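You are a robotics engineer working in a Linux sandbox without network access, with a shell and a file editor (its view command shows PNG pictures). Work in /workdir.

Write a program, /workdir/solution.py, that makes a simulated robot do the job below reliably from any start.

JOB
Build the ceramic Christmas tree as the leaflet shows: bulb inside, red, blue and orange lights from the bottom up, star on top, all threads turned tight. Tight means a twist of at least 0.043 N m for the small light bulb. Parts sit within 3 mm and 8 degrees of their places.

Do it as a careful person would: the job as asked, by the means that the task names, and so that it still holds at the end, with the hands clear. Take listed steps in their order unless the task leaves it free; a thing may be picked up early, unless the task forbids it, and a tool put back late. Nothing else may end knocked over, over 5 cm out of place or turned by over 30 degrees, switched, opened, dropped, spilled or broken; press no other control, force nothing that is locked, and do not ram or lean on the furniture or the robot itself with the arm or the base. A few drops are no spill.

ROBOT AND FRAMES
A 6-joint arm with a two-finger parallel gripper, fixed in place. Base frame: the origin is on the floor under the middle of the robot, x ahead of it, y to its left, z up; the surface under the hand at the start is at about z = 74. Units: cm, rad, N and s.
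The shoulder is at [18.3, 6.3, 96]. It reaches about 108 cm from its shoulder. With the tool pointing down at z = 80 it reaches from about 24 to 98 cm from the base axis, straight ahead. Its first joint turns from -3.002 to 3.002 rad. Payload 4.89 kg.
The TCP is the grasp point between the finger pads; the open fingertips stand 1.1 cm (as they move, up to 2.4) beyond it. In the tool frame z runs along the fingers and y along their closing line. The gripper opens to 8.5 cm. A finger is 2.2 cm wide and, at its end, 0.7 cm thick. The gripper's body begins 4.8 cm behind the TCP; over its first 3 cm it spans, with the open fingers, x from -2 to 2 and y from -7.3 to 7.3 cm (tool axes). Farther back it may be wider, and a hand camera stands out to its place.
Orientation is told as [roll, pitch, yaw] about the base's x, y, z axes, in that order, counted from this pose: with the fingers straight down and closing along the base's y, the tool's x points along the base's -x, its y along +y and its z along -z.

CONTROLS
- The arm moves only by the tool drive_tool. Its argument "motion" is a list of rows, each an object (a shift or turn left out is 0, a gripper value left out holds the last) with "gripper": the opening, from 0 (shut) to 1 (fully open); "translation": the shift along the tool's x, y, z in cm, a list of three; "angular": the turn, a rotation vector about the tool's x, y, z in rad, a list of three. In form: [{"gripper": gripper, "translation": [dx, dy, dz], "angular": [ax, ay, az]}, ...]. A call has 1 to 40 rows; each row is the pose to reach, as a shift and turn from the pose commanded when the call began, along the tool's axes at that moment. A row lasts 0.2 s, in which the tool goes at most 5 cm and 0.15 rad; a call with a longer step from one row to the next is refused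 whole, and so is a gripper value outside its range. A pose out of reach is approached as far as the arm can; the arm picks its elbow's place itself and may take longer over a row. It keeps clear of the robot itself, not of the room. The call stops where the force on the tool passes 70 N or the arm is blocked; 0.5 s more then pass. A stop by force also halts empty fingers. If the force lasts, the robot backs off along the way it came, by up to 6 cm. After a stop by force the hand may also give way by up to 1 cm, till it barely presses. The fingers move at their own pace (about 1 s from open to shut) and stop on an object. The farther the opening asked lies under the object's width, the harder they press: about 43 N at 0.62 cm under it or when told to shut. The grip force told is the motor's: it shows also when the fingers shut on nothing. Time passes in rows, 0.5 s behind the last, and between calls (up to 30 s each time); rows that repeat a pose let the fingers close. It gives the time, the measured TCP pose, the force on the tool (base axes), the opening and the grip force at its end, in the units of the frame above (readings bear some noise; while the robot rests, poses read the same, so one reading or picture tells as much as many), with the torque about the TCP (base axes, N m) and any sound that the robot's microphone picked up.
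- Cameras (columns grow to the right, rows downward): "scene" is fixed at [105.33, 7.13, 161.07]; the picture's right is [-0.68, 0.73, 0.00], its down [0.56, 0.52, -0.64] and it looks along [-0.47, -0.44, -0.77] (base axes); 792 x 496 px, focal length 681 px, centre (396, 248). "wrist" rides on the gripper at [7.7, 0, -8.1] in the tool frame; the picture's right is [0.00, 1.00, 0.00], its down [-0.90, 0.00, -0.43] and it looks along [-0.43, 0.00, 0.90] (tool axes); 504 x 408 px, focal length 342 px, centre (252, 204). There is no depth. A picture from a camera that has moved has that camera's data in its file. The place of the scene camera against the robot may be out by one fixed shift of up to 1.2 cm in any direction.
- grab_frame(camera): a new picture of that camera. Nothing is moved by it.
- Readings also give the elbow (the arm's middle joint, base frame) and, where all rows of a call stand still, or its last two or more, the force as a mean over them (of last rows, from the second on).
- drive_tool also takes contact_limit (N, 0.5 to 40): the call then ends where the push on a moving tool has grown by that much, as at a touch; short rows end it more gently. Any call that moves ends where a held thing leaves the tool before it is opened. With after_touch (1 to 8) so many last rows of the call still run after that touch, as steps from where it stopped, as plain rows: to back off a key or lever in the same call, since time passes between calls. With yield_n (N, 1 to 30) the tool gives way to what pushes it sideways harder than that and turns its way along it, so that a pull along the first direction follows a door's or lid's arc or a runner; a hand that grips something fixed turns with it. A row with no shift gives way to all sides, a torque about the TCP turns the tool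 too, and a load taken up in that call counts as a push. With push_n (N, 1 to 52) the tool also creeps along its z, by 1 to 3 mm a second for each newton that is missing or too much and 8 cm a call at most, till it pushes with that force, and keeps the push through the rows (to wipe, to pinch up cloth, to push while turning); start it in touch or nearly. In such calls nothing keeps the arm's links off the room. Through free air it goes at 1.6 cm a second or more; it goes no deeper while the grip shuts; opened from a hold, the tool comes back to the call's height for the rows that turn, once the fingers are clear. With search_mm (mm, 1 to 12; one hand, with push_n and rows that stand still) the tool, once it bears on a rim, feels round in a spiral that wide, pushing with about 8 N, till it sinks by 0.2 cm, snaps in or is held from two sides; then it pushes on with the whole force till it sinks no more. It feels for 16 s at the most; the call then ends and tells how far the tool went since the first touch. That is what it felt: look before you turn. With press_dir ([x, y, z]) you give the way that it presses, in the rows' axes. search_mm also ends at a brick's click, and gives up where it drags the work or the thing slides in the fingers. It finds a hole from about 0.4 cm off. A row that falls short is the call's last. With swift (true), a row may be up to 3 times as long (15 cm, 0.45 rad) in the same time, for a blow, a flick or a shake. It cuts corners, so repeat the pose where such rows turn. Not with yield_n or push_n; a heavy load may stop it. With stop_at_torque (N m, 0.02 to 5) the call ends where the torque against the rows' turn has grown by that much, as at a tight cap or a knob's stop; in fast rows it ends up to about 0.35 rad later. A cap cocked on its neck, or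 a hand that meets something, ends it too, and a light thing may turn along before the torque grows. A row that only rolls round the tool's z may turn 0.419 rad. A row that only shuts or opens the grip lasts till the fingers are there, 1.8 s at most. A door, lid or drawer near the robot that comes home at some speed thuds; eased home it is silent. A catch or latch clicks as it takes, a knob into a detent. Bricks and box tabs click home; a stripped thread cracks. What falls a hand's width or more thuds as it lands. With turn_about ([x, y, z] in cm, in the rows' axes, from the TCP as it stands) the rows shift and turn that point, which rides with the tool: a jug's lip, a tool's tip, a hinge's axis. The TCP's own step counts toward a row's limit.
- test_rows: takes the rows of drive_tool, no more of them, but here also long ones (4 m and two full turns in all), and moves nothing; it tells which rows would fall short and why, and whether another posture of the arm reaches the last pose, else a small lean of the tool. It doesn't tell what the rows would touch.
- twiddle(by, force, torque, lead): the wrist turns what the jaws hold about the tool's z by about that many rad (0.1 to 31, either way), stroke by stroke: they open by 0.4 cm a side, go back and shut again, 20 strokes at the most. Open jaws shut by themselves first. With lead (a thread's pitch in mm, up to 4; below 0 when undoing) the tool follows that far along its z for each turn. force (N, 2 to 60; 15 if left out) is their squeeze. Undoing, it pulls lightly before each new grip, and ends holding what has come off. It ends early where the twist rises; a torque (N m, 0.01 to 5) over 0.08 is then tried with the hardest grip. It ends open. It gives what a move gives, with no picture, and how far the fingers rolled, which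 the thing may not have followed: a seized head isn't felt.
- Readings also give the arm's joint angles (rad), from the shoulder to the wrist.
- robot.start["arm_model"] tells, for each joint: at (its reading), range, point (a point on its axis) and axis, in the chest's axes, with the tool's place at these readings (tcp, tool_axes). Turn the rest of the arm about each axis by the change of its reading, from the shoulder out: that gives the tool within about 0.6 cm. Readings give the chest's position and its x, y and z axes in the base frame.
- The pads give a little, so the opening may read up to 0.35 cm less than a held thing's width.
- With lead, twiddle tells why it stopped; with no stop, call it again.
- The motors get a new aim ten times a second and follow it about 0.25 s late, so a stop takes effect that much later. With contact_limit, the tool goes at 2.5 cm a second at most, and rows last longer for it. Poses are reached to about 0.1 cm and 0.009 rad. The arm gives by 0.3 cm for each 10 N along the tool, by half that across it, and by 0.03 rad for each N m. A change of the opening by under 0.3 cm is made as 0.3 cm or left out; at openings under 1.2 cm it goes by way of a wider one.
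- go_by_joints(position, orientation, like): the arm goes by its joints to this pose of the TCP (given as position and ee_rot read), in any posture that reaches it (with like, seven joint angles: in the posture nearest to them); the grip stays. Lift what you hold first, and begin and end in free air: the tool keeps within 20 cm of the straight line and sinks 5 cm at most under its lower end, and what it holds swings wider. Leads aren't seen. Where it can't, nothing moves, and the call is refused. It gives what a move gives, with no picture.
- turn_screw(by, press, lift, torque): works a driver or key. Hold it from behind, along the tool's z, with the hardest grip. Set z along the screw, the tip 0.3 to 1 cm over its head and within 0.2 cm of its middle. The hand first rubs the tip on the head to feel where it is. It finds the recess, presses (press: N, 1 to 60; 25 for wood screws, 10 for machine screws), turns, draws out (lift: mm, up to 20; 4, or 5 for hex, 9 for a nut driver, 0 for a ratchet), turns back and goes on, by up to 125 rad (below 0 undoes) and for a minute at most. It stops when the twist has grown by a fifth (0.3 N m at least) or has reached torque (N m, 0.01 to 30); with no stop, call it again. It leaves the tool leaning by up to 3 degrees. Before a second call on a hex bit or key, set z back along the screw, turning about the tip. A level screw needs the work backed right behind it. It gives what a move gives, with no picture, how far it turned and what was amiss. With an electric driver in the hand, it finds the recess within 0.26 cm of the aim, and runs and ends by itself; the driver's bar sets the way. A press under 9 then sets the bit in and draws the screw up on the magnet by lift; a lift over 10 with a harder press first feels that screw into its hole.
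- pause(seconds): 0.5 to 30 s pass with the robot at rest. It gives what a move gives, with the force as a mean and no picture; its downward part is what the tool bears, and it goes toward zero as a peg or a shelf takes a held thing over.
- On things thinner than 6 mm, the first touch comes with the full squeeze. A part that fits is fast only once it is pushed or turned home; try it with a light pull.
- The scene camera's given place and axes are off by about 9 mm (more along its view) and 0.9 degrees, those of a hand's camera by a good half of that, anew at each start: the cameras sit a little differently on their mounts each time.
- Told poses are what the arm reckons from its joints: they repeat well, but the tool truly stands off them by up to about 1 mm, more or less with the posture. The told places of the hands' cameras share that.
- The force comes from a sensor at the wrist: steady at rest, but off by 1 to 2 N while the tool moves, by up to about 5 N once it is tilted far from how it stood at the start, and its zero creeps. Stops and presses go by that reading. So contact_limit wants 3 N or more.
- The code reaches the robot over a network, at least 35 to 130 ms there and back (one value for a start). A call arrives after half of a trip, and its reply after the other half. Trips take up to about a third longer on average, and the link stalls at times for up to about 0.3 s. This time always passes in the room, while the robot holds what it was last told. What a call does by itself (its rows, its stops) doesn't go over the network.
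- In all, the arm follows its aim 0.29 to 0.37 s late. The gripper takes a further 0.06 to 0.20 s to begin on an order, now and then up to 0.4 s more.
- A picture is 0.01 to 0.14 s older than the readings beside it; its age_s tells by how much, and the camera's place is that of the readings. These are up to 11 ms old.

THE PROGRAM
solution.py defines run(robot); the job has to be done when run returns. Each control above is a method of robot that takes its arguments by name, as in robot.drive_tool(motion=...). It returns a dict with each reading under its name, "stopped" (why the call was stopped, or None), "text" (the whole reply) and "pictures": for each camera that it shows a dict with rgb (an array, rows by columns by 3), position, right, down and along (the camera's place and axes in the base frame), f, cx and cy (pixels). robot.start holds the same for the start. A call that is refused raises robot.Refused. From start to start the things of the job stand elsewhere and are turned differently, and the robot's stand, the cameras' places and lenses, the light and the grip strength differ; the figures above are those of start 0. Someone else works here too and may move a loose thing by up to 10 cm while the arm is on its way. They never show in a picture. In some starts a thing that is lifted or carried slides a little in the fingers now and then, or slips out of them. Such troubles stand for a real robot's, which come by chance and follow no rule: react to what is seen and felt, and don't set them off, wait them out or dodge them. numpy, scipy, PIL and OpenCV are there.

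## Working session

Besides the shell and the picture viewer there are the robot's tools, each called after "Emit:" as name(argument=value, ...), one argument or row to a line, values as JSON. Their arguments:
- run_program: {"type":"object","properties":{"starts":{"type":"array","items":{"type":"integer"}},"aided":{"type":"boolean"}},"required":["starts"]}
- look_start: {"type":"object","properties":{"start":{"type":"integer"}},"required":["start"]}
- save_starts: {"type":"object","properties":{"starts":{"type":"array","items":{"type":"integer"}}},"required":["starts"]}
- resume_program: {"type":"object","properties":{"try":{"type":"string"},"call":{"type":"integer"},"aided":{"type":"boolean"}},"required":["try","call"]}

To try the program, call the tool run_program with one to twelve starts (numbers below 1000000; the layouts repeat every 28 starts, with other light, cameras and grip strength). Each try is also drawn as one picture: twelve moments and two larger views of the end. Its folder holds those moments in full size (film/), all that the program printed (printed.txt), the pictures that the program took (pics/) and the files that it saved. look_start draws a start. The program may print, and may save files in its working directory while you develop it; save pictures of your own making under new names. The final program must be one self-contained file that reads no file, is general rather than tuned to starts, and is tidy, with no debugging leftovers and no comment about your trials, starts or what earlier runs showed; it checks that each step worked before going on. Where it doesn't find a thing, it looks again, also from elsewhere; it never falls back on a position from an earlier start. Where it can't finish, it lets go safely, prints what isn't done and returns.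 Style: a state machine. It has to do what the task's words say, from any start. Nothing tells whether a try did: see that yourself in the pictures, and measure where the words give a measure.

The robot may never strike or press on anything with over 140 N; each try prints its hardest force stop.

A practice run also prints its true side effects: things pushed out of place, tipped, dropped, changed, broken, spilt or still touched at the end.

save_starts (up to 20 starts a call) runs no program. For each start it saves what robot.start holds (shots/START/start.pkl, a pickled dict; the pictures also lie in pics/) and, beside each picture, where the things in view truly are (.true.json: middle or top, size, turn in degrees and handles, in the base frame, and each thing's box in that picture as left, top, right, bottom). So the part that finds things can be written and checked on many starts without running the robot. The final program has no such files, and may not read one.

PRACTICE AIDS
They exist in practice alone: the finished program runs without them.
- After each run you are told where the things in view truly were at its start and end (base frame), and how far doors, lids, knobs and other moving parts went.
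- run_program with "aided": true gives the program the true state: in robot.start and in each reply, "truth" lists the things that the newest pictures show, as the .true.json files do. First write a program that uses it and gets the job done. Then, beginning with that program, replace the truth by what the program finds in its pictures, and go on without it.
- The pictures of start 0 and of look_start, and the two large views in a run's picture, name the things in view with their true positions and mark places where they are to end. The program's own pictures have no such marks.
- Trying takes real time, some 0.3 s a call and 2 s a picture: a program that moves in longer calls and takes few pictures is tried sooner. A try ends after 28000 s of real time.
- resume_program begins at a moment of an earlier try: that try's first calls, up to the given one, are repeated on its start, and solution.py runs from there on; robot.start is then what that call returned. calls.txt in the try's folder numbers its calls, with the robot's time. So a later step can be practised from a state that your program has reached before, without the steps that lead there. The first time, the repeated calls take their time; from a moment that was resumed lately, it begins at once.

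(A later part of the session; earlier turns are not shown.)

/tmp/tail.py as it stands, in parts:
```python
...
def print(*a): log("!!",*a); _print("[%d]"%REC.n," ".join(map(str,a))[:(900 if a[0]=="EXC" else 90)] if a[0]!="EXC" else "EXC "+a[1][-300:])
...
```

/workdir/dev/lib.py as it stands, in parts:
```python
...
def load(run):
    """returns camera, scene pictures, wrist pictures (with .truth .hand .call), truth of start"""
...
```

Emit:
run_program(
  starts=[402,403,404,405,406,407,408,409,410,411,412,413],
)

```text
start 402: the program ran to its end; ended at 1161 s after 516 calls; force stops 0; side effects: none; picture: runs/067_start402/film.png
truly, at the start (base frame, cm): ceramic tree foot middle [64.4, -59.1, 76.8], turned -86.0 degrees; ceramic tree middle [88.1, -56.3, 83.9], turned -3.0 degrees; red peg light middle [20.4, -38.3, 75.9], turned -147.0 degrees; red peg light middle [19.1, -57.3, 75.9], turned -27.0 degrees; red peg light middle [25.4, -78.6, 75.9], turned 34.0 degrees; red peg light middle [53.2, -52.6, 75.9], turned 122.0 degrees; blue peg light middle [42.1, -54.3, 76.7], turned 127.0 degrees; blue peg light middle [41.5, -90.4, 75.9], turned -140.0 degrees; blue peg light middle [15.2, -51.5, 75.9], turned -134.0 degrees; blue peg light middle [49.5, -53.8, 75.9], turned 17.0 degrees; orange peg light middle [17.2, -63.1, 75.9], turned -100.0 degrees; orange peg light middle [59.4, -45.4, 75.9], turned 93.0 degrees; orange peg light middle [20.9, -62.1, 75.9], turned -39.0 degrees; orange peg light middle [51.9, -45.8, 75.9], turned -96.0 degrees; tree star middle [38.9, -68.6, 78.1], turned -155.0 degrees; small light bulb middle [29.3, -84.4, 75.1], turned 80.0 degrees
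truly, at the end (base frame, cm): ceramic tree foot middle [62.8, -53.0, 76.8], turned -86.0 degrees; ceramic tree middle [62.8, -53.1, 87.5], turned -30.0 degrees; red peg light middle [67.0, -45.8, 81.9], turned -132.0 degrees; red peg light middle [58.6, -60.2, 81.9], turned 123.0 degrees; red peg light middle [55.6, -48.8, 81.9], turned 95.0 degrees; red peg light middle [70.0, -57.2, 81.9], turned -45.0 degrees; blue peg light middle [62.0, -59.3, 86.9], turned 40.0 degrees; blue peg light middle [56.6, -52.2, 86.9], turned -80.0 degrees; blue peg light middle [69.0, -53.9, 86.9], turned 128.0 degrees; blue peg light middle [63.6, -46.8, 86.9], turned -13.0 degrees; orange peg light middle [58.6, -54.2, 91.5], turned 5.0 degrees; orange peg light middle [63.9, -57.3, 91.5], turned -93.0 degrees; orange peg light middle [61.7, -48.8, 91.5], turned -24.0 degrees; orange peg light middle [67.1, -51.9, 91.5], turned 155.0 degrees; tree star middle [62.8, -53.0, 99.6], turned -30.0 degrees; star holder middle [38.9, -68.6, 75.0], turned -155.0 degrees
The tree is built.

start 403: the program ran to its end; ended at 1119 s after 489 calls; force stops 0; side effects: none; picture: runs/067_start403/film.png
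truly, at the start (base frame, cm): ceramic tree foot middle [61.1, -58.3, 76.8], turned -172.0 degrees; ceramic tree middle [86.8, -52.0, 83.9], turned -14.0 degrees; red peg light middle [43.8, -58.7, 75.9], turned 152.0 degrees; red peg light middle [60.9, -42.8, 75.9], turned 144.0 degrees; red peg light middle [16.8, -59.7, 75.9], turned 39.0 degrees; red peg light middle [45.1, -38.2, 75.9], turned 111.0 degrees; blue peg light middle [36.4, -70.3, 75.9], turned -167.0 degrees; blue peg light middle [48.2, -66.5, 75.9], turned 172.0 degrees; blue peg light middle [57.5, -39.8, 75.9], turned 106.0 degrees; blue peg light middle [47.3, -61.7, 75.9], turned 8.0 degrees; orange peg light middle [23.6, -57.3, 75.9], turned -62.0 degrees; orange peg light middle [44.2, -62.6, 75.9], turned 17.0 degrees; orange peg light middle [17.5, -45.4, 75.9], turned 173.0 degrees; orange peg light middle [20.4, -32.3, 75.9], turned -125.0 degrees; tree star middle [35.0, -62.6, 78.1], turned -178.0 degrees; small light bulb middle [27.2, -72.2, 75.1], turned 154.0 degrees
truly, at the end (base frame, cm): ceramic tree foot middle [61.3, -55.0, 76.8], turned 180.0 degrees; ceramic tree middle [61.3, -55.1, 87.5], turned -30.0 degrees; red peg light middle [65.5, -47.8, 81.9], turned 100.0 degrees; red peg light middle [68.5, -59.3, 81.9], turned -25.0 degrees; red peg light middle [54.2, -51.0, 81.9], turned 100.0 degrees; red peg light middle [57.2, -62.2, 81.9], turned -133.0 degrees; blue peg light middle [55.1, -54.3, 86.9], turned -95.0 degrees; blue peg light middle [62.2, -48.8, 86.9], turned 143.0 degrees; blue peg light middle [67.6, -55.9, 86.9], turned -35.0 degrees; blue peg light middle [60.5, -61.3, 86.9], turned -162.0 degrees; orange peg light middle [62.4, -59.3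, 91.5], turned -34.0 degrees; orange peg light middle [57.1, -56.2, 91.5], turned 100.0 degrees; orange peg light middle [60.2, -50.9, 91.5], turned -172.0 degrees; orange peg light middle [65.5, -53.9, 91.5], turned -110.0 degrees; tree star middle [61.3, -55.0, 99.6], turned 150.0 degrees; tree leaflet middle [53.2, -85.4, 87.3], turned -176.0 degrees
The tree is built.

start 404: the program ran to its end; ended at 1150 s after 494 calls; force stops 0; side effects: none; picture: runs/067_start404/film.png
truly, at the start (base frame, cm): ceramic tree foot middle [82.7, -6.3, 76.8], turned -62.0 degrees; ceramic tree middle [66.2, 20.7, 83.9], turned 11.0 degrees; red peg light middle [92.5, -24.2, 75.9], turned -175.0 degrees; red peg light middle [88.9, -23.1, 75.9], turned -98.0 degrees; red peg light middle [54.8, -23.8, 75.9], turned 176.0 degrees; red peg light middle [74.5, 5.9, 75.9], turned -31.0 degrees; blue peg light middle [57.8, -15.5, 75.9], turned 49.0 degrees; blue peg light middle [88.7, -32.4, 75.9], turned 118.0 degrees; blue peg light middle [69.7, -4.4, 75.9], turned 125.0 degrees; blue peg light middle [61.8, 4.9, 75.9], turned 96.0 degrees; orange peg light middle [51.9, -35.8, 75.9], turned 75.0 degrees; orange peg light middle [66.8, -8.2, 75.9], turned 117.0 degrees; orange peg light middle [52.5, -27.2, 75.9], turned -128.0 degrees; orange peg light middle [60.7, -4.6, 75.9], turned -164.0 degrees; tree star middle [82.1, -21.4, 78.1], turned -87.0 degrees; small light bulb middle [75.5, -46.8, 75.1], turned -118.0 degrees
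truly, at the end (base frame, cm): ceramic tree foot middle [82.7, -6.2, 76.8], turned -69.0 degrees; ceramic tree middle [82.6, -6.2, 87.5], turned 14.0 degrees; red peg light middle [84.7, -14.2, 81.9], turned -48.0 degrees; red peg light middle [74.5, -8.2, 81.9], turned -60.0 degrees; red peg light middle [90.6, -4.1, 81.9], turned 51.0 degrees; red peg light middle [80.6, 1.8, 81.9], turned -95.0 degrees; blue peg light middle [77.6, -9.9, 86.9], turned 120.0 degrees; blue peg light middle [86.3, -11.2, 86.9], turned -102.0 degrees; blue peg light middle [87.6, -2.4, 86.9], turned -7.0 degrees; blue peg light middle [78.9, -1.2, 86.9], turned 53.0 degrees; orange peg light middle [80.3, -10.0, 91.5], turned -169.0 degrees; orange peg light middle [86.3, -8.4, 91.5], turned -70.0 degrees; orange peg light middle [78.8, -4.0, 91.5], turned -113.0 degrees; orange peg light middle [84.8, -2.5, 91.5], turned 100.0 degrees; tree star middle [82.6, -6.2, 99.6], turned -166.0 degrees; tree leaflet middle [105.5, 2.7, 87.3], turned -89.0 degrees
The tree is built.

start 405: the program ran to its end; ended at 1191 s after 528 calls; force stops 0; side effects: none; picture: runs/067_start405/film.png
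truly, at the start (base frame, cm): ceramic tree foot middle [61.1, -55.9, 76.8], turned -57.0 degrees; ceramic tree middle [87.3, -50.9, 83.9], turned 55.0 degrees; red peg light middle [15.9, -41.8, 75.9], turned 164.0 degrees; red peg light middle [61.2, -43.1, 75.9], turned -69.0 degrees; red peg light middle [46.8, -40.7, 75.9], turned 178.0 degrees; blue peg light middle [50.8, -39.6, 75.9], turned 38.0 degrees; blue peg light middle [46.1, -54.5, 75.9], turned -157.0 degrees; blue peg light middle [43.3, -34.3, 75.9], turned -144.0 degrees; orange peg light middle [16.8, -49.3, 75.9], turned -134.0 degrees; orange peg light middle [38.7, -33.1, 75.9], turned -130.0 degrees; orange peg light middle [47.2, -44.4, 75.9], turned 21.0 degrees; tree star middle [44.0, -74.7, 78.1], turned 174.0 degrees; peg light holder middle [31.5, -48.5, 75.0], turned 180.0 degrees
truly, at the end (base frame, cm): ceramic tree foot middle [57.7, -55.5, 76.8], turned -57.0 degrees; ceramic tree middle [57.8, -55.5, 87.5], turned 59.0 degrees; red peg light middle [62.1, -48.4, 81.9], turned -165.0 degrees; red peg light middle [50.6, -51.3, 81.9], turned -38.0 degrees; red peg light middle [53.5, -62.7, 81.9], turned -73.0 degrees; blue peg light middle [56.9, -61.8, 86.9], turned 177.0 degrees; blue peg light middle [51.5, -54.6, 86.9], turned -6.0 degrees; blue peg light middle [58.7, -49.4, 86.9], turned 127.0 degrees; blue peg light middle [64.1, -56.4, 86.9], turned 84.0 degrees; orange peg light middle [53.5, -56.6, 91.5], turned -30.0 degrees; orange peg light middle [62.1, -54.4, 91.5], turned 132.0 degrees; orange peg light middle [58.9, -59.9, 91.5], turned -179.0 degrees; orange peg light middle [56.7, -51.3, 91.5], turned 165.0 degrees; tree star middle [57.8, -55.5,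 99.6], turned 149.0 degrees; star holder middle [44.0, -74.7, 75.0], turned 174.0 degrees; peg light holder middle [31.5, -48.5, 75.0], turned 180.0 degrees
survey: the tree is not to be seen standing
The tree is built.

start 406: the program ran to its end; ended at 1092 s after 495 calls; force stops 0; side effects: none; picture: runs/067_start406/film.png
truly, at the start (base frame, cm): ceramic tree foot middle [68.5, -49.7, 76.8], turned -108.0 degrees; ceramic tree middle [92.7, -47.5, 83.9], turned -149.0 degrees; red peg light middle [41.9, -26.7, 75.9], turned 3.0 degrees; red peg light middle [72.1, -36.4, 75.9], turned 84.0 degrees; red peg light middle [25.3, -31.2, 75.9], turned -115.0 degrees; red peg light middle [56.6, -36.4, 75.9], turned -21.0 degrees; blue peg light middle [43.7, -32.1, 75.9], turned 75.0 degrees; blue peg light middle [56.6, -46.8, 75.9], turned -118.0 degrees; blue peg light middle [30.0, -35.1, 75.9], turned 18.0 degrees; blue peg light middle [61.4, -34.0, 75.9], turned -1.0 degrees; orange peg light middle [39.3, -33.2, 75.9], turned -153.0 degrees; orange peg light middle [34.1, -29.8, 75.9], turned -27.0 degrees; orange peg light middle [23.0, -36.6, 75.9], turned 47.0 degrees; orange peg light middle [55.7, -53.6, 75.9], turned -175.0 degrees; tree star middle [49.6, -56.0, 78.1], turned 166.0 degrees; small light bulb middle [22.1, -52.7, 75.1], turned 128.0 degrees
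truly, at the end (base frame, cm): ceramic tree foot middle [69.2, -44.9, 76.8], turned -120.0 degrees; ceramic tree middle [69.1, -44.9, 87.5], turned 166.0 degrees; red peg light middle [61.1, -42.8, 81.9], turned 38.0 degrees; red peg light middle [77.1, -47.0, 81.9], turned -80.0 degrees; red peg light middle [67.0, -53.0, 81.9], turned 113.0 degrees; red peg light middle [71.2, -36.9, 81.9], turned -81.0 degrees; blue peg light middle [68.2, -38.7, 86.9], turned 49.0 degrees; blue peg light middle [75.3, -44.1, 86.9], turned 92.0 degrees; blue peg light middle [70.0, -51.1, 86.9], turned -166.0 degrees; blue peg light middle [62.8, -45.8, 86.9], turned 52.0 degrees; orange peg light middle [72.9, -42.7, 91.5], turned 113.0 degrees; orange peg light middle [71.3, -48.7, 91.5], turned 163.0 degrees; orange peg light middle [66.8, -41.1, 91.5], turned 67.0 degrees; orange peg light middle [65.3, -47.1, 91.5], turned -145.0 degrees; tree star middle [69.1, -44.9, 99.6], turned 165.0 degrees; tree leaflet middle [73.2, -76.0, 87.3], turned -171.0 degrees
The tree is built.

start 407: the program ran to its end; ended at 1069 s after 452 calls; force stops 0; side effects: none; picture: runs/067_start407/film.png
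truly, at the start (base frame, cm): ceramic tree foot middle [78.1, -48.1, 76.8], turned -147.0 degrees; ceramic tree middle [101.6, -40.5, 83.9], turned -91.0 degrees; red peg light middle [72.8, -28.5, 75.9], turned -131.0 degrees; red peg light middle [36.7, -51.0, 75.9], turned -61.0 degrees; red peg light middle [37.7, -30.6, 75.9], turned 4.0 degrees; red peg light middle [39.8, -55.8, 75.9], turned 23.0 degrees; blue peg light middle [79.9, -33.1, 75.9], turned -106.0 degrees; blue peg light middle [59.7, -74.1, 75.9], turned -94.0 degrees; blue peg light middle [39.8, -66.6, 75.9], turned -29.0 degrees; blue peg light middle [60.8, -33.1, 75.9], turned -144.0 degrees; orange peg light middle [52.4, -29.2, 75.9], turned -13.0 degrees; orange peg light middle [37.3, -46.0, 75.9], turned -105.0 degrees; orange peg light middle [67.9, -30.5, 75.9], turned 81.0 degrees; orange peg light middle [64.3, -55.1, 75.9], turned 2.0 degrees; tree star middle [57.6, -57.0, 78.1], turned -158.0 degrees; small light bulb middle [68.9, -66.3, 75.1], turned -12.0 degrees
truly, at the end (base frame, cm): ceramic tree foot middle [70.2, -43.9, 76.8], turned -151.0 degrees; ceramic tree middle [70.2, -43.9, 87.5], turned -104.0 degrees; red peg light middle [68.1, -51.9, 81.9], turned -22.0 degrees; red peg light middle [62.2, -41.8, 81.9], turned 26.0 degrees; red peg light middle [78.3, -46.0, 81.9], turned -140.0 degrees; red peg light middle [72.3, -35.8, 81.9], turned -2.0 degrees; blue peg light middle [76.5, -43.0, 86.9], turned 139.0 degrees; blue peg light middle [69.4, -37.6, 86.9], turned -108.0 degrees; blue peg light middle [64.0, -44.7, 86.9], turned 91.0 degrees; blue peg light middle [71.1, -50.1, 86.9], turned -2.0 degrees; orange peg light middle [74.0, -41.7,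 91.5], turned -118.0 degrees; orange peg light middle [68.0, -40.1, 91.5], turned -75.0 degrees; orange peg light middle [72.4, -47.7, 91.5], turned -126.0 degrees; orange peg light middle [66.5, -46.1, 91.5], turned 20.0 degrees; tree star middle [70.2, -43.9, 99.6], turned 166.0 degrees; star holder middle [57.6, -57.0, 75.0], turned -158.0 degrees
The tree is built.

start 408: the program ran to its end; ended at 1097 s after 464 calls; force stops 0; side effects: none; picture: runs/067_start408/film.png
truly, at the start (base frame, cm): ceramic tree foot middle [67.3, -58.2, 76.8], turned -144.0 degrees; ceramic tree middle [91.3, -49.8, 83.9], turned -75.0 degrees; red peg light middle [71.0, -37.2, 75.9], turned -41.0 degrees; red peg light middle [29.6, -40.0, 75.9], turned -62.0 degrees; red peg light middle [45.5, -67.3, 75.9], turned 5.0 degrees; red peg light middle [77.4, -45.1, 75.9], turned 26.0 degrees; blue peg light middle [47.9, -72.5, 75.9], turned -62.0 degrees; blue peg light middle [53.5, -39.4, 75.9], turned 25.0 degrees; blue peg light middle [65.1, -43.3, 75.9], turned -174.0 degrees; blue peg light middle [43.0, -62.0, 75.9], turned -150.0 degrees; orange peg light middle [37.5, -31.6, 75.9], turned -9.0 degrees; orange peg light middle [47.9, -33.1, 75.9], turned -3.0 degrees; orange peg light middle [67.7, -72.3, 75.9], turned 169.0 degrees; orange peg light middle [41.0, -36.2, 75.9], turned -53.0 degrees; tree star middle [51.6, -65.0, 78.1], turned -170.0 degrees; small light bulb middle [26.4, -60.6, 75.1], turned -48.0 degrees
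truly, at the end (base frame, cm): ceramic tree foot middle [60.8, -54.1, 76.8], turned -149.0 degrees; ceramic tree middle [60.8, -54.1, 87.5], turned -119.0 degrees; red peg light middle [53.6, -50.0, 81.9], turned -32.0 degrees; red peg light middle [68.0, -58.1, 81.9], turned 162.0 degrees; red peg light middle [64.9, -46.9, 81.9], turned -70.0 degrees; red peg light middle [56.8, -61.3, 81.9], turned 132.0 degrees; blue peg light middle [54.6, -53.3, 86.9], turned -2.0 degrees; blue peg light middle [67.0, -54.8, 86.9], turned -111.0 degrees; blue peg light middle [60.1, -60.3, 86.9], turned -23.0 degrees; blue peg light middle [61.6, -47.9, 86.9], turned -180.0 degrees; orange peg light middle [62.0, -58.3, 91.5], turned 164.0 degrees; orange peg light middle [56.6, -55.3, 91.5], turned 68.0 degrees; orange peg light middle [59.7, -49.8, 91.5], turned 116.0 degrees; orange peg light middle [65.0, -53.0, 91.5], turned -153.0 degrees; tree star middle [60.8, -54.1, 99.6], turned 150.0 degrees; star holder middle [51.6, -65.0, 75.0], turned -170.0 degrees
The tree is built.

start 409: the program ran to its end; ended at 1393 s after 629 calls; force stops 0; side effects: none; picture: runs/067_start409/film.png
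truly, at the start (base frame, cm): ceramic tree foot middle [80.5, -58.3, 76.8], turned 86.0 degrees; ceramic tree middle [103.4, -42.7, 83.9], turned -44.0 degrees; red peg light middle [61.7, -37.1, 75.9], turned 177.0 degrees; red peg light middle [65.4, -49.8, 75.9], turned 72.0 degrees; red peg light middle [74.7, -42.9, 75.9], turned -41.0 degrees; red peg light middle [75.8, -38.2, 75.9], turned -14.0 degrees; blue peg light middle [35.7, -51.3, 75.9], turned -61.0 degrees; blue peg light middle [33.4, -40.0, 75.9], turned 169.0 degrees; blue peg light middle [71.4, -46.7, 75.9], turned 166.0 degrees; blue peg light middle [61.5, -32.8, 75.9], turned -54.0 degrees; orange peg light middle [28.1, -30.7, 75.9], turned -112.0 degrees; orange peg light middle [68.5, -53.3, 75.9], turned 5.0 degrees; orange peg light middle [52.2, -68.4, 75.9], turned 67.0 degrees; orange peg light middle [71.4, -36.0, 75.9], turned 151.0 degrees; tree star middle [59.1, -59.0, 78.1], turned -162.0 degrees; small light bulb middle [38.4, -29.1, 75.1], turned 55.0 degrees
truly, at the end (base frame, cm): ceramic tree foot middle [73.8, -39.0, 76.8], turned 83.0 degrees; ceramic tree middle [73.9, -38.9, 87.5], turned -15.0 degrees; red peg light middle [76.1, -31.0, 81.9], turned 117.0 degrees; red peg light middle [65.9, -36.7, 81.9], turned 90.0 degrees; red peg light middle [71.7, -46.9, 81.9], turned 117.0 degrees; red peg light middle [81.8, -41.1, 81.9], turned -170.0 degrees; blue peg light middle [73.1, -32.7, 86.9], turned 2.0 degrees; blue peg light middle [67.6, -39.7, 86.9], turned -94.0 degrees; blue peg light middle [80.1, -38.2, 86.9], turned 17.0 degrees; blue peg light middle [74.7, -45.2, 86.9], turned 87.0 degrees; orange peg light middle [76.1, -42.7, 91.5], turned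 161.0 degrees; orange peg light middle [70.0, -41.2, 91.5], turned 46.0 degrees; orange peg light middle [71.7, -35.1, 91.5], turned 74.0 degrees; orange peg light middle [77.6, -36.7, 91.5], turned 24.0 degrees; tree star middle [73.9, -38.9, 99.6], turned 164.0 degrees; star holder middle [59.1, -59.0, 75.0], turned -162.0 degrees
fit_light: the arm stopped: stopped in row 12: the held thing left the tool; the commanded pose is now the measured one
The tree is built.

start 410: the program ran to its end; ended at 1117 s after 489 calls; force stops 0; side effects: none; picture: runs/067_start410/film.png
truly, at the start (base frame, cm): ceramic tree foot middle [70.5, -51.7, 76.8], turned 177.0 degrees; ceramic tree middle [92.6, -53.9, 83.9], turned 88.0 degrees; red peg light middle [38.0, -68.6, 75.9], turned 71.0 degrees; red peg light middle [61.6, -38.3, 75.9], turned -25.0 degrees; red peg light middle [50.3, -69.3, 75.9], turned 109.0 degrees; red peg light middle [69.1, -61.8, 75.9], turned -155.0 degrees; blue peg light middle [39.9, -76.9, 75.9], turned 156.0 degrees; blue peg light middle [60.9, -34.5, 75.9], turned 102.0 degrees; blue peg light middle [71.3, -71.4, 75.9], turned 56.0 degrees; blue peg light middle [55.8, -35.6, 75.9], turned -96.0 degrees; orange peg light middle [41.7, -70.6, 75.9], turned 154.0 degrees; orange peg light middle [60.4, -65.6, 75.9], turned 172.0 degrees; orange peg light middle [58.7, -43.9, 75.9], turned 55.0 degrees; orange peg light middle [50.3, -32.4, 75.9], turned 111.0 degrees; tree star middle [45.0, -63.1, 78.1], turned 171.0 degrees; small light bulb middle [26.7, -48.9, 75.1], turned -83.0 degrees
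truly, at the end (base frame, cm): ceramic tree foot middle [61.8, -51.4, 76.8], turned 166.0 degrees; ceramic tree middle [61.8, -51.4, 87.5], turned 61.0 degrees; red peg light middle [65.9, -44.2, 81.9], turned 30.0 degrees; red peg light middle [57.7, -58.7, 81.9], turned 80.0 degrees; red peg light middle [54.5, -47.4, 81.9], turned 147.0 degrees; red peg light middle [69.0, -55.5, 81.9], turned -78.0 degrees; blue peg light middle [55.5, -50.7, 86.9], turned -132.0 degrees; blue peg light middle [61.0, -57.7, 86.9], turned -130.0 degrees; blue peg light middle [62.6, -45.1, 86.9], turned -18.0 degrees; blue peg light middle [68.0, -52.2, 86.9], turned 122.0 degrees; orange peg light middle [57.5, -52.7, 91.5], turned -122.0 degrees; orange peg light middle [60.5, -47.2, 91.5], turned 154.0 degrees; orange peg light middle [62.9, -55.7, 91.5], turned -154.0 degrees; orange peg light middle [66.0, -50.2, 91.5], turned -8.0 degrees; tree star middle [61.7, -51.4, 99.6], turned 151.0 degrees; star holder middle [45.0, -63.1, 75.0], turned 171.0 degrees
The tree is built.

start 411: the program ran to its end; ended at 1236 s after 542 calls; force stops 0; side effects: none; picture: runs/067_start411/film.png
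truly, at the start (base frame, cm): ceramic tree foot middle [58.0, -40.1, 76.8], turned -82.0 degrees; ceramic tree middle [84.4, -39.7, 83.9], turned -59.0 degrees; red peg light middle [33.5, -67.3, 75.9], turned 148.0 degrees; red peg light middle [35.6, -57.2, 75.9], turned 77.0 degrees; red peg light middle [66.6, -51.1, 75.9], turned -21.0 degrees; red peg light middle [24.5, -66.4, 75.9], turned -173.0 degrees; blue peg light middle [58.8, -55.6, 75.9], turned -48.0 degrees; blue peg light middle [46.9, -45.4, 75.9], turned -65.0 degrees; blue peg light middle [16.8, -68.8, 75.9], turned 112.0 degrees; blue peg light middle [35.5, -61.0, 75.9], turned 18.0 degrees; orange peg light middle [19.5, -28.4, 75.9], turned 69.0 degrees; orange peg light middle [55.4, -50.8, 75.9], turned 168.0 degrees; orange peg light middle [45.4, -42.2, 75.9], turned -172.0 degrees; orange peg light middle [48.2, -65.6, 75.9], turned 156.0 degrees; tree star middle [43.7, -58.6, 78.1], turned 161.0 degrees; small light bulb middle [56.9, -61.4, 75.1], turned -129.0 degrees
truly, at the end (base frame, cm): ceramic tree foot middle [58.0, -40.1, 76.8], turned -82.0 degrees; ceramic tree middle [58.1, -40.1, 87.5], turned -30.0 degrees; red peg light middle [53.9, -47.2, 81.9], turned -73.0 degrees; red peg light middle [65.2, -44.3, 81.9], turned 84.0 degrees; red peg light middle [50.9, -36.0, 81.9], turned -113.0 degrees; blue peg light middle [64.3, -41.0, 86.9], turned 158.0 degrees; blue peg light middle [51.8, -39.3, 86.9], turned -117.0 degrees; blue peg light middle [57.3, -46.3, 86.9], turned -76.0 degrees; orange peg light middle [62.4, -39.0, 91.5], turned 141.0 degrees; orange peg light middle [59.2, -44.3, 91.5], turned -41.0 degrees; orange peg light middle [57.0, -35.9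, 91.5], turned 157.0 degrees; orange peg light middle [53.8, -41.2, 91.5], turned -122.0 degrees; tree star middle [58.1, -40.1, 99.6], turned 150.0 degrees; star holder middle [43.7, -58.6, 75.0], turned 161.0 degrees; peg light holder middle [31.5, -43.5, 75.0], turned 180.0 degrees
fit_star: the star is not where it was
The tree is built.

start 412: the program ran to its end; ended at 1253 s after 576 calls; force stops 0; side effects: none; picture: runs/067_start412/film.png
truly, at the start (base frame, cm): ceramic tree foot middle [65.2, -60.9, 76.8], turned -173.0 degrees; ceramic tree middle [87.1, -53.7, 83.9], turned 168.0 degrees; red peg light middle [54.3, -58.6, 75.9], turned -18.0 degrees; red peg light middle [52.4, -63.8, 75.9], turned 30.0 degrees; red peg light middle [49.0, -74.5, 75.9], turned -41.0 degrees; red peg light middle [20.9, -62.8, 75.9], turned -58.0 degrees; blue peg light middle [20.9, -51.5, 75.9], turned 2.0 degrees; blue peg light middle [50.1, -57.7, 75.9], turned -11.0 degrees; blue peg light middle [51.9, -46.9, 75.9], turned -62.0 degrees; blue peg light middle [60.2, -45.3, 75.9], turned 162.0 degrees; orange peg light middle [38.3, -61.4, 76.6], turned 87.0 degrees; orange peg light middle [62.1, -74.6, 75.9], turned -52.0 degrees; orange peg light middle [45.3, -43.0, 75.9], turned 131.0 degrees; orange peg light middle [28.6, -78.8, 75.9], turned -90.0 degrees; tree star middle [42.3, -68.0, 78.1], turned 152.0 degrees; small light bulb middle [19.9, -39.7, 75.1], turned -58.0 degrees
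truly, at the end (base frame, cm): ceramic tree foot middle [62.2, -52.5, 76.8], turned -166.0 degrees; ceramic tree middle [62.3, -52.6, 87.5], turned 150.0 degrees; red peg light middle [69.5, -56.8, 81.9], turned -175.0 degrees; red peg light middle [66.5, -45.5, 81.9], turned -45.0 degrees; red peg light middle [58.2, -59.8, 81.9], turned 80.0 degrees; red peg light middle [55.1, -48.5, 81.9], turned 18.0 degrees; blue peg light middle [56.1, -51.8, 86.9], turned 106.0 degrees; blue peg light middle [63.2, -46.4, 86.9], turned -63.0 degrees; blue peg light middle [61.5, -58.9, 86.9], turned 77.0 degrees; blue peg light middle [68.5, -53.5, 86.9], turned 38.0 degrees; orange peg light middle [63.5, -56.8, 91.5], turned -116.0 degrees; orange peg light middle [58.1, -53.8, 91.5], turned 19.0 degrees; orange peg light middle [61.2, -48.4, 91.5], turned 113.0 degrees; orange peg light middle [66.5, -51.5, 91.5], turned 180.0 degrees; tree star middle [62.3, -52.6, 99.6], turned 150.0 degrees; star holder middle [42.3, -68.0, 75.0], turned 152.0 degrees
The tree is built.

start 413: the program ran to its end; ended at 1064 s after 479 calls; force stops 0; side effects: none; picture: runs/067_start413/film.png
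truly, at the start (base frame, cm): ceramic tree foot middle [60.8, -53.6, 76.8], turned -82.0 degrees; ceramic tree middle [90.5, -48.9, 83.9], turned -175.0 degrees; red peg light middle [40.4, -28.7, 75.9], turned -6.0 degrees; red peg light middle [37.8, -32.1, 75.9], turned 46.0 degrees; red peg light middle [54.9, -34.2, 75.9], turned 63.0 degrees; red peg light middle [33.5, -27.4, 75.9], turned -56.0 degrees; blue peg light middle [71.4, -29.9, 75.9], turned -6.0 degrees; blue peg light middle [62.6, -42.3, 75.9], turned -34.0 degrees; blue peg light middle [48.6, -76.3, 75.9], turned 115.0 degrees; blue peg light middle [72.3, -40.6, 75.9], turned -8.0 degrees; orange peg light middle [22.8, -47.0, 75.9], turned -102.0 degrees; orange peg light middle [54.6, -41.6, 75.9], turned -175.0 degrees; orange peg light middle [75.8, -51.1, 75.9], turned 116.0 degrees; orange peg light middle [61.2, -36.3, 75.9], turned 21.0 degrees; tree star middle [46.2, -56.8, 78.1], turned -175.0 degrees; small light bulb middle [48.8, -30.7, 75.1], turned 148.0 degrees
truly, at the end (base frame, cm): ceramic tree foot middle [60.7, -53.6, 76.8], turned -93.0 degrees; ceramic tree middle [60.7, -53.6, 87.5], turned 150.0 degrees; red peg light middle [53.4, -49.5, 81.9], turned 20.0 degrees; red peg light middle [64.8, -46.4, 81.9], turned -7.0 degrees; red peg light middle [56.6, -60.8, 81.9], turned 167.0 degrees; red peg light middle [67.8, -57.7, 81.9], turned -159.0 degrees; blue peg light middle [61.5, -47.4, 86.9], turned -70.0 degrees; blue peg light middle [59.9, -59.8, 86.9], turned 75.0 degrees; blue peg light middle [54.5, -52.8, 86.9], turned 176.0 degrees; blue peg light middle [67.0, -54.4, 86.9], turned -150.0 degrees; orange peg light middle [59.5, -49.4, 91.5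], turned -19.0 degrees; orange peg light middle [65.0, -52.5, 91.5], turned 76.0 degrees; orange peg light middle [56.4, -54.7, 91.5], turned -173.0 degrees; orange peg light middle [61.8, -57.9, 91.5], turned 171.0 degrees; tree star middle [60.7, -53.6, 99.6], turned 151.0 degrees; star holder middle [46.2, -56.8, 75.0], turned -175.0 degrees
The tree is built.
```

```bash
cd /workdir; cp solution.py tmp/solution_066.py; ls runs/067_start405; ls runs/067_start405/pics | wc -l; ls runs/067_start405/pics | tail -16; python - <<'E'
import glob,cv2,numpy as np
rows=[]
for run in ('067_start405','067_start411'):
    fs=sorted(glob.glob(f'/workdir/runs/{run}/pics/*wrist.png'))
    print(len(fs),fs[-1])
    ims=[cv2.imread(f) for f in fs[-6:-2]]
    rows.append(np.hstack([cv2.resize(i,(454,367),interpolation=cv2.INTER_AREA) for i in ims]))
cv2.imwrite('/tmp/a.png',np.vstack(rows))
E
```

```text
calls.txt
film
film.png
pics
printed.txt
solution.py
310
558_wrist.json
558_wrist.png
563_wrist.json
563_wrist.png
566_wrist.json
566_wrist.png
568_wrist.json
568_wrist.png
571_wrist.json
571_wrist.png
573_wrist.json
573_wrist.png
575_wrist.json
575_wrist.png
577_wrist.json
577_wrist.png
150 /workdir/runs/067_start405/pics/577_wrist.png
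158 /workdir/runs/067_start411/pics/598_wrist.png
```

View /tmp/a.png

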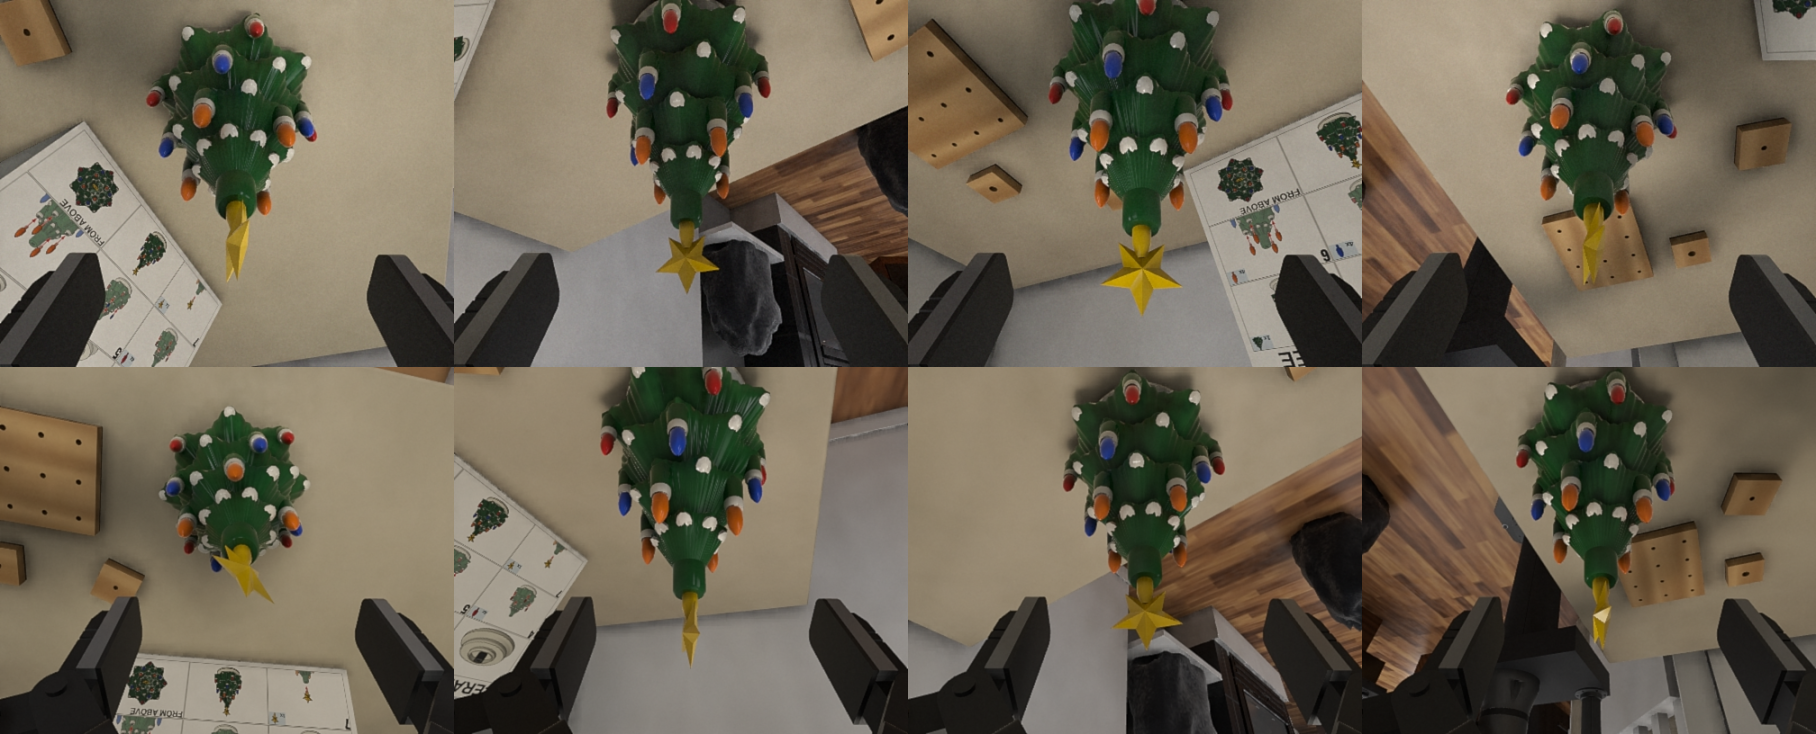

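```bash
cd /workdir; head -50 runs/067_start405/calls.txt | cut -c1-150; echo; grep -n -i "left the tool\|stopp" runs/067_start409/calls.txt | cut -c1-200; cat runs/067_start409/printed.txt; python - <<'E'
import glob,json,os,numpy as np
for run in ('067_start411',):
    fs=sorted(glob.glob(f'/workdir/runs/{run}/pics/*.json'))
    for f in fs[-45:]:
        d=json.load(open(f)); print(os.path.basename(f),np.round(d['position'],1))
E
```

```text
1 0.1 s grab_frame
2 1.7 s drive_tool
3 1.8 s grab_frame
4 2.1 s grab_frame
5 7.8 s drive_tool
6 7.9 s grab_frame
7 10.4 s drive_tool
8 10.6 s grab_frame
9 13.8 s drive_tool
10 14.0 s grab_frame
11 17.0 s drive_tool
12 17.1 s grab_frame
13 21.1 s drive_tool
14 21.2 s grab_frame
15 24.8 s drive_tool
16 24.9 s grab_frame
17 30.2 s drive_tool
18 30.3 s grab_frame
19 33.9 s drive_tool
20 34.0 s grab_frame
21 40.1 s drive_tool
22 43.6 s drive_tool
23 43.8 s grab_frame
24 48.3 s drive_tool
25 48.4 s grab_frame
26 52.2 s drive_tool
27 52.3 s grab_frame
28 56.9 s drive_tool
29 57.0 s grab_frame
30 63.2 s drive_tool
31 63.4 s grab_frame
32 67.0 s drive_tool
33 67.1 s grab_frame
34 72.0 s drive_tool
35 72.1 s grab_frame
36 75.1 s drive_tool
37 75.2 s grab_frame
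38 76.2 s grab_frame
39 82.0 s drive_tool
40 84.8 s drive_tool
41 84.9 s grab_frame
42 90.7 s drive_tool
43 90.8 s grab_frame
44 94.1 s drive_tool
45 94.2 s grab_frame
46 98.2 s drive_tool
47 98.3 s grab_frame
48 102.1 s drive_tool
49 102.2 s grab_frame
50 107.2 s drive_tool

fit_light: the arm stopped: stopped in row 12: the held thing left the tool; the commanded pose is now the measured one
The tree is built.
481_wrist.json [ 53.2 -33.8 114. ]
492_wrist.json [ 52.2 -28.4 113.9]
494_wrist.json [ 40.5 -51.  111. ]
496_wrist.json [ 58.5 -61.1 112.6]
499_wrist.json [ 71.8 -43.3 114. ]
501_wrist.json [ 70.2 -43.7 113.7]
504_wrist.json [ 69.4 -22.  111.8]
506_wrist.json [ 50.2 -28.4 113.2]
508_wrist.json [ 50.  -54.7 112.7]
510_wrist.json [ 40.8 -63.8  94.9]
512_wrist.json [ 32.2 -56.2  91.2]
514_scene.json [  5.7 -16.5 167.9]
516_wrist.json [ 45.6 -70.8 124.3]
519_wrist.json [ 56.1 -39.5 123.9]
521_wrist.json [ 45.5 -53.6 122. ]
523_wrist.json [ 15.2 -55.1 124.1]
525_wrist.json [ 30.  -40.1 116.6]
527_wrist.json [ 66.5 -26.4 120. ]
529_wrist.json [ 81.1 -22.3 121.7]
531_wrist.json [ 32.2 -64.2 116.7]
534_wrist.json [ 71.5 -47.6 116.7]
538_wrist.json [ 59.8 -62.1 114.7]
540_wrist.json [ 40.8 -29.5 124.2]
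542_wrist.json [ 29.1 -78.4 122.1]
544_wrist.json [ 62.8 -37.4 117.8]
546_wrist.json [ 38.2 -36.9 114.8]
548_wrist.json [ 51.5 -33.8 115.6]
550_wrist.json [ 46.7 -55.6 108.9]
552_wrist.json [ 64.2 -55.1 115.8]
555_wrist.json [ 74.7 -38.5 112. ]
557_wrist.json [ 70.2 -38.8 114. ]
559_wrist.json [ 64.8 -20.5 110.5]
562_wrist.json [ 45.4 -34.  114.4]
564_wrist.json [ 54.  -59.1 113.5]
566_wrist.json [ 41.9 -67.1  93.4]
568_wrist.json [ 35.3 -54.7  92.8]
571_wrist.json [ 35.1 -55.5  90.9]
578_wrist.json [ 50.1 -35.5 110.6]
583_wrist.json [ 50.2 -35.5 110.4]
586_wrist.json [ 56.4 -31.6 115.6]
588_wrist.json [ 37.2 -33.6 107. ]
590_wrist.json [ 47.3 -53.7 111.8]
593_wrist.json [ 75.1 -46.  111.5]
596_wrist.json [ 64.3 -40.8 116.1]
598_wrist.json [ 55.8 -28.4 113.3]
```

```bash
cd /workdir; python - <<'E'
import glob,cv2,numpy as np
def g(run,n): return cv2.resize(cv2.imread(glob.glob(f'/workdir/runs/{run}/pics/{n:03d}_*.png')[0]),(403,326),interpolation=cv2.INTER_AREA)
a=np.hstack([g('067_start411',n) for n in (510,512,566,568)])
b=np.hstack([g('067_start405',n) for n in (4,6,8,10)])
c=np.hstack([g('067_start405',n) for n in (31,33,35,37)])
cv2.imwrite('/tmp/a.png',np.vstack([a,b,c]))
E
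```

```text
Traceback (most recent call last):
  File "<stdin>", line 4, in <module>
  File "<stdin>", line 2, in g
IndexError: list index out of range
```

View /tmp/a.png

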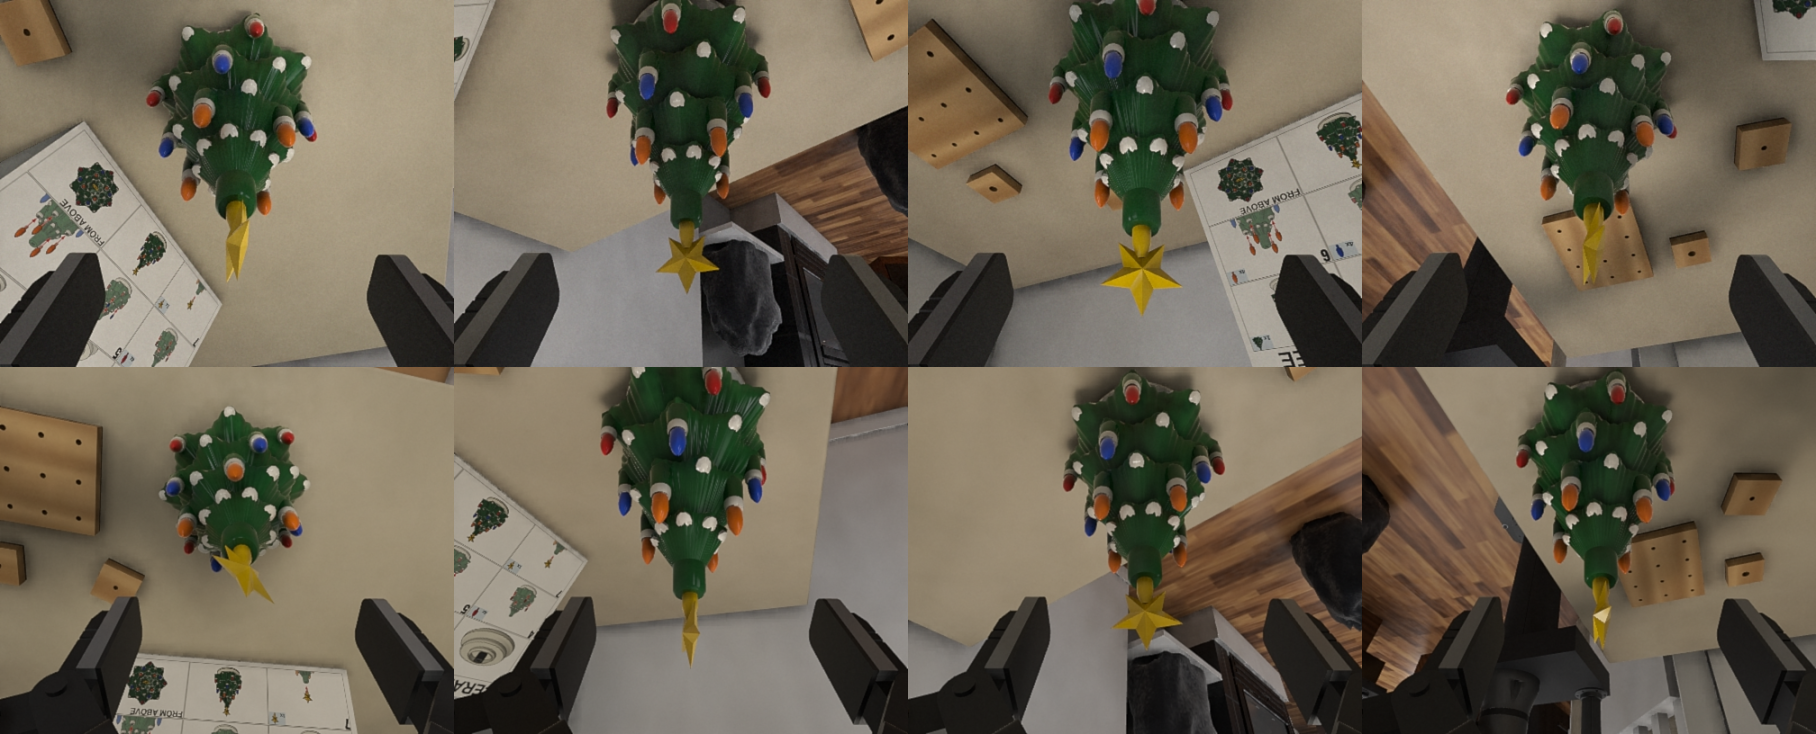

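```bash
cd /workdir; ls runs/067_start405/pics/*.png | head -24 | xargs -n1 basename | tr '\n' ' '; python - <<'E'
import glob,cv2,numpy as np
def rd(f): return cv2.resize(cv2.imread(f),(403,326),interpolation=cv2.INTER_AREA)
def g(run,n): return rd(glob.glob(f'/workdir/runs/{run}/pics/{n:03d}_*.png')[0])
a=np.hstack([g('067_start411',n) for n in (510,512,566,568)])
fs=sorted(glob.glob('/workdir/runs/067_start405/pics/*.png'))
ims=[rd(f) for f in fs[2:22]]
rows=[np.hstack(ims[i:i+5]) for i in range(0,20,5)]
cv2.imwrite('/tmp/a.png',a)
cv2.imwrite('/tmp/b.png',cv2.resize(np.vstack(rows),None,fx=0.85,fy=0.85,interpolation=cv2.INTER_AREA))
E
```

```text
000_scene.png 000_wrist.png 001_scene.png 003_scene.png 004_scene.png 007_wrist.png 009_wrist.png 012_wrist.png 014_wrist.png 017_wrist.png 019_wrist.png 022_wrist.png 024_wrist.png 028_wrist.png 031_wrist.png 033_wrist.png 036_wrist.png 039_wrist.png 041_wrist.png 044_wrist.png 046_wrist.png 047_scene.png 051_wrist.png 054_wrist.png 
```

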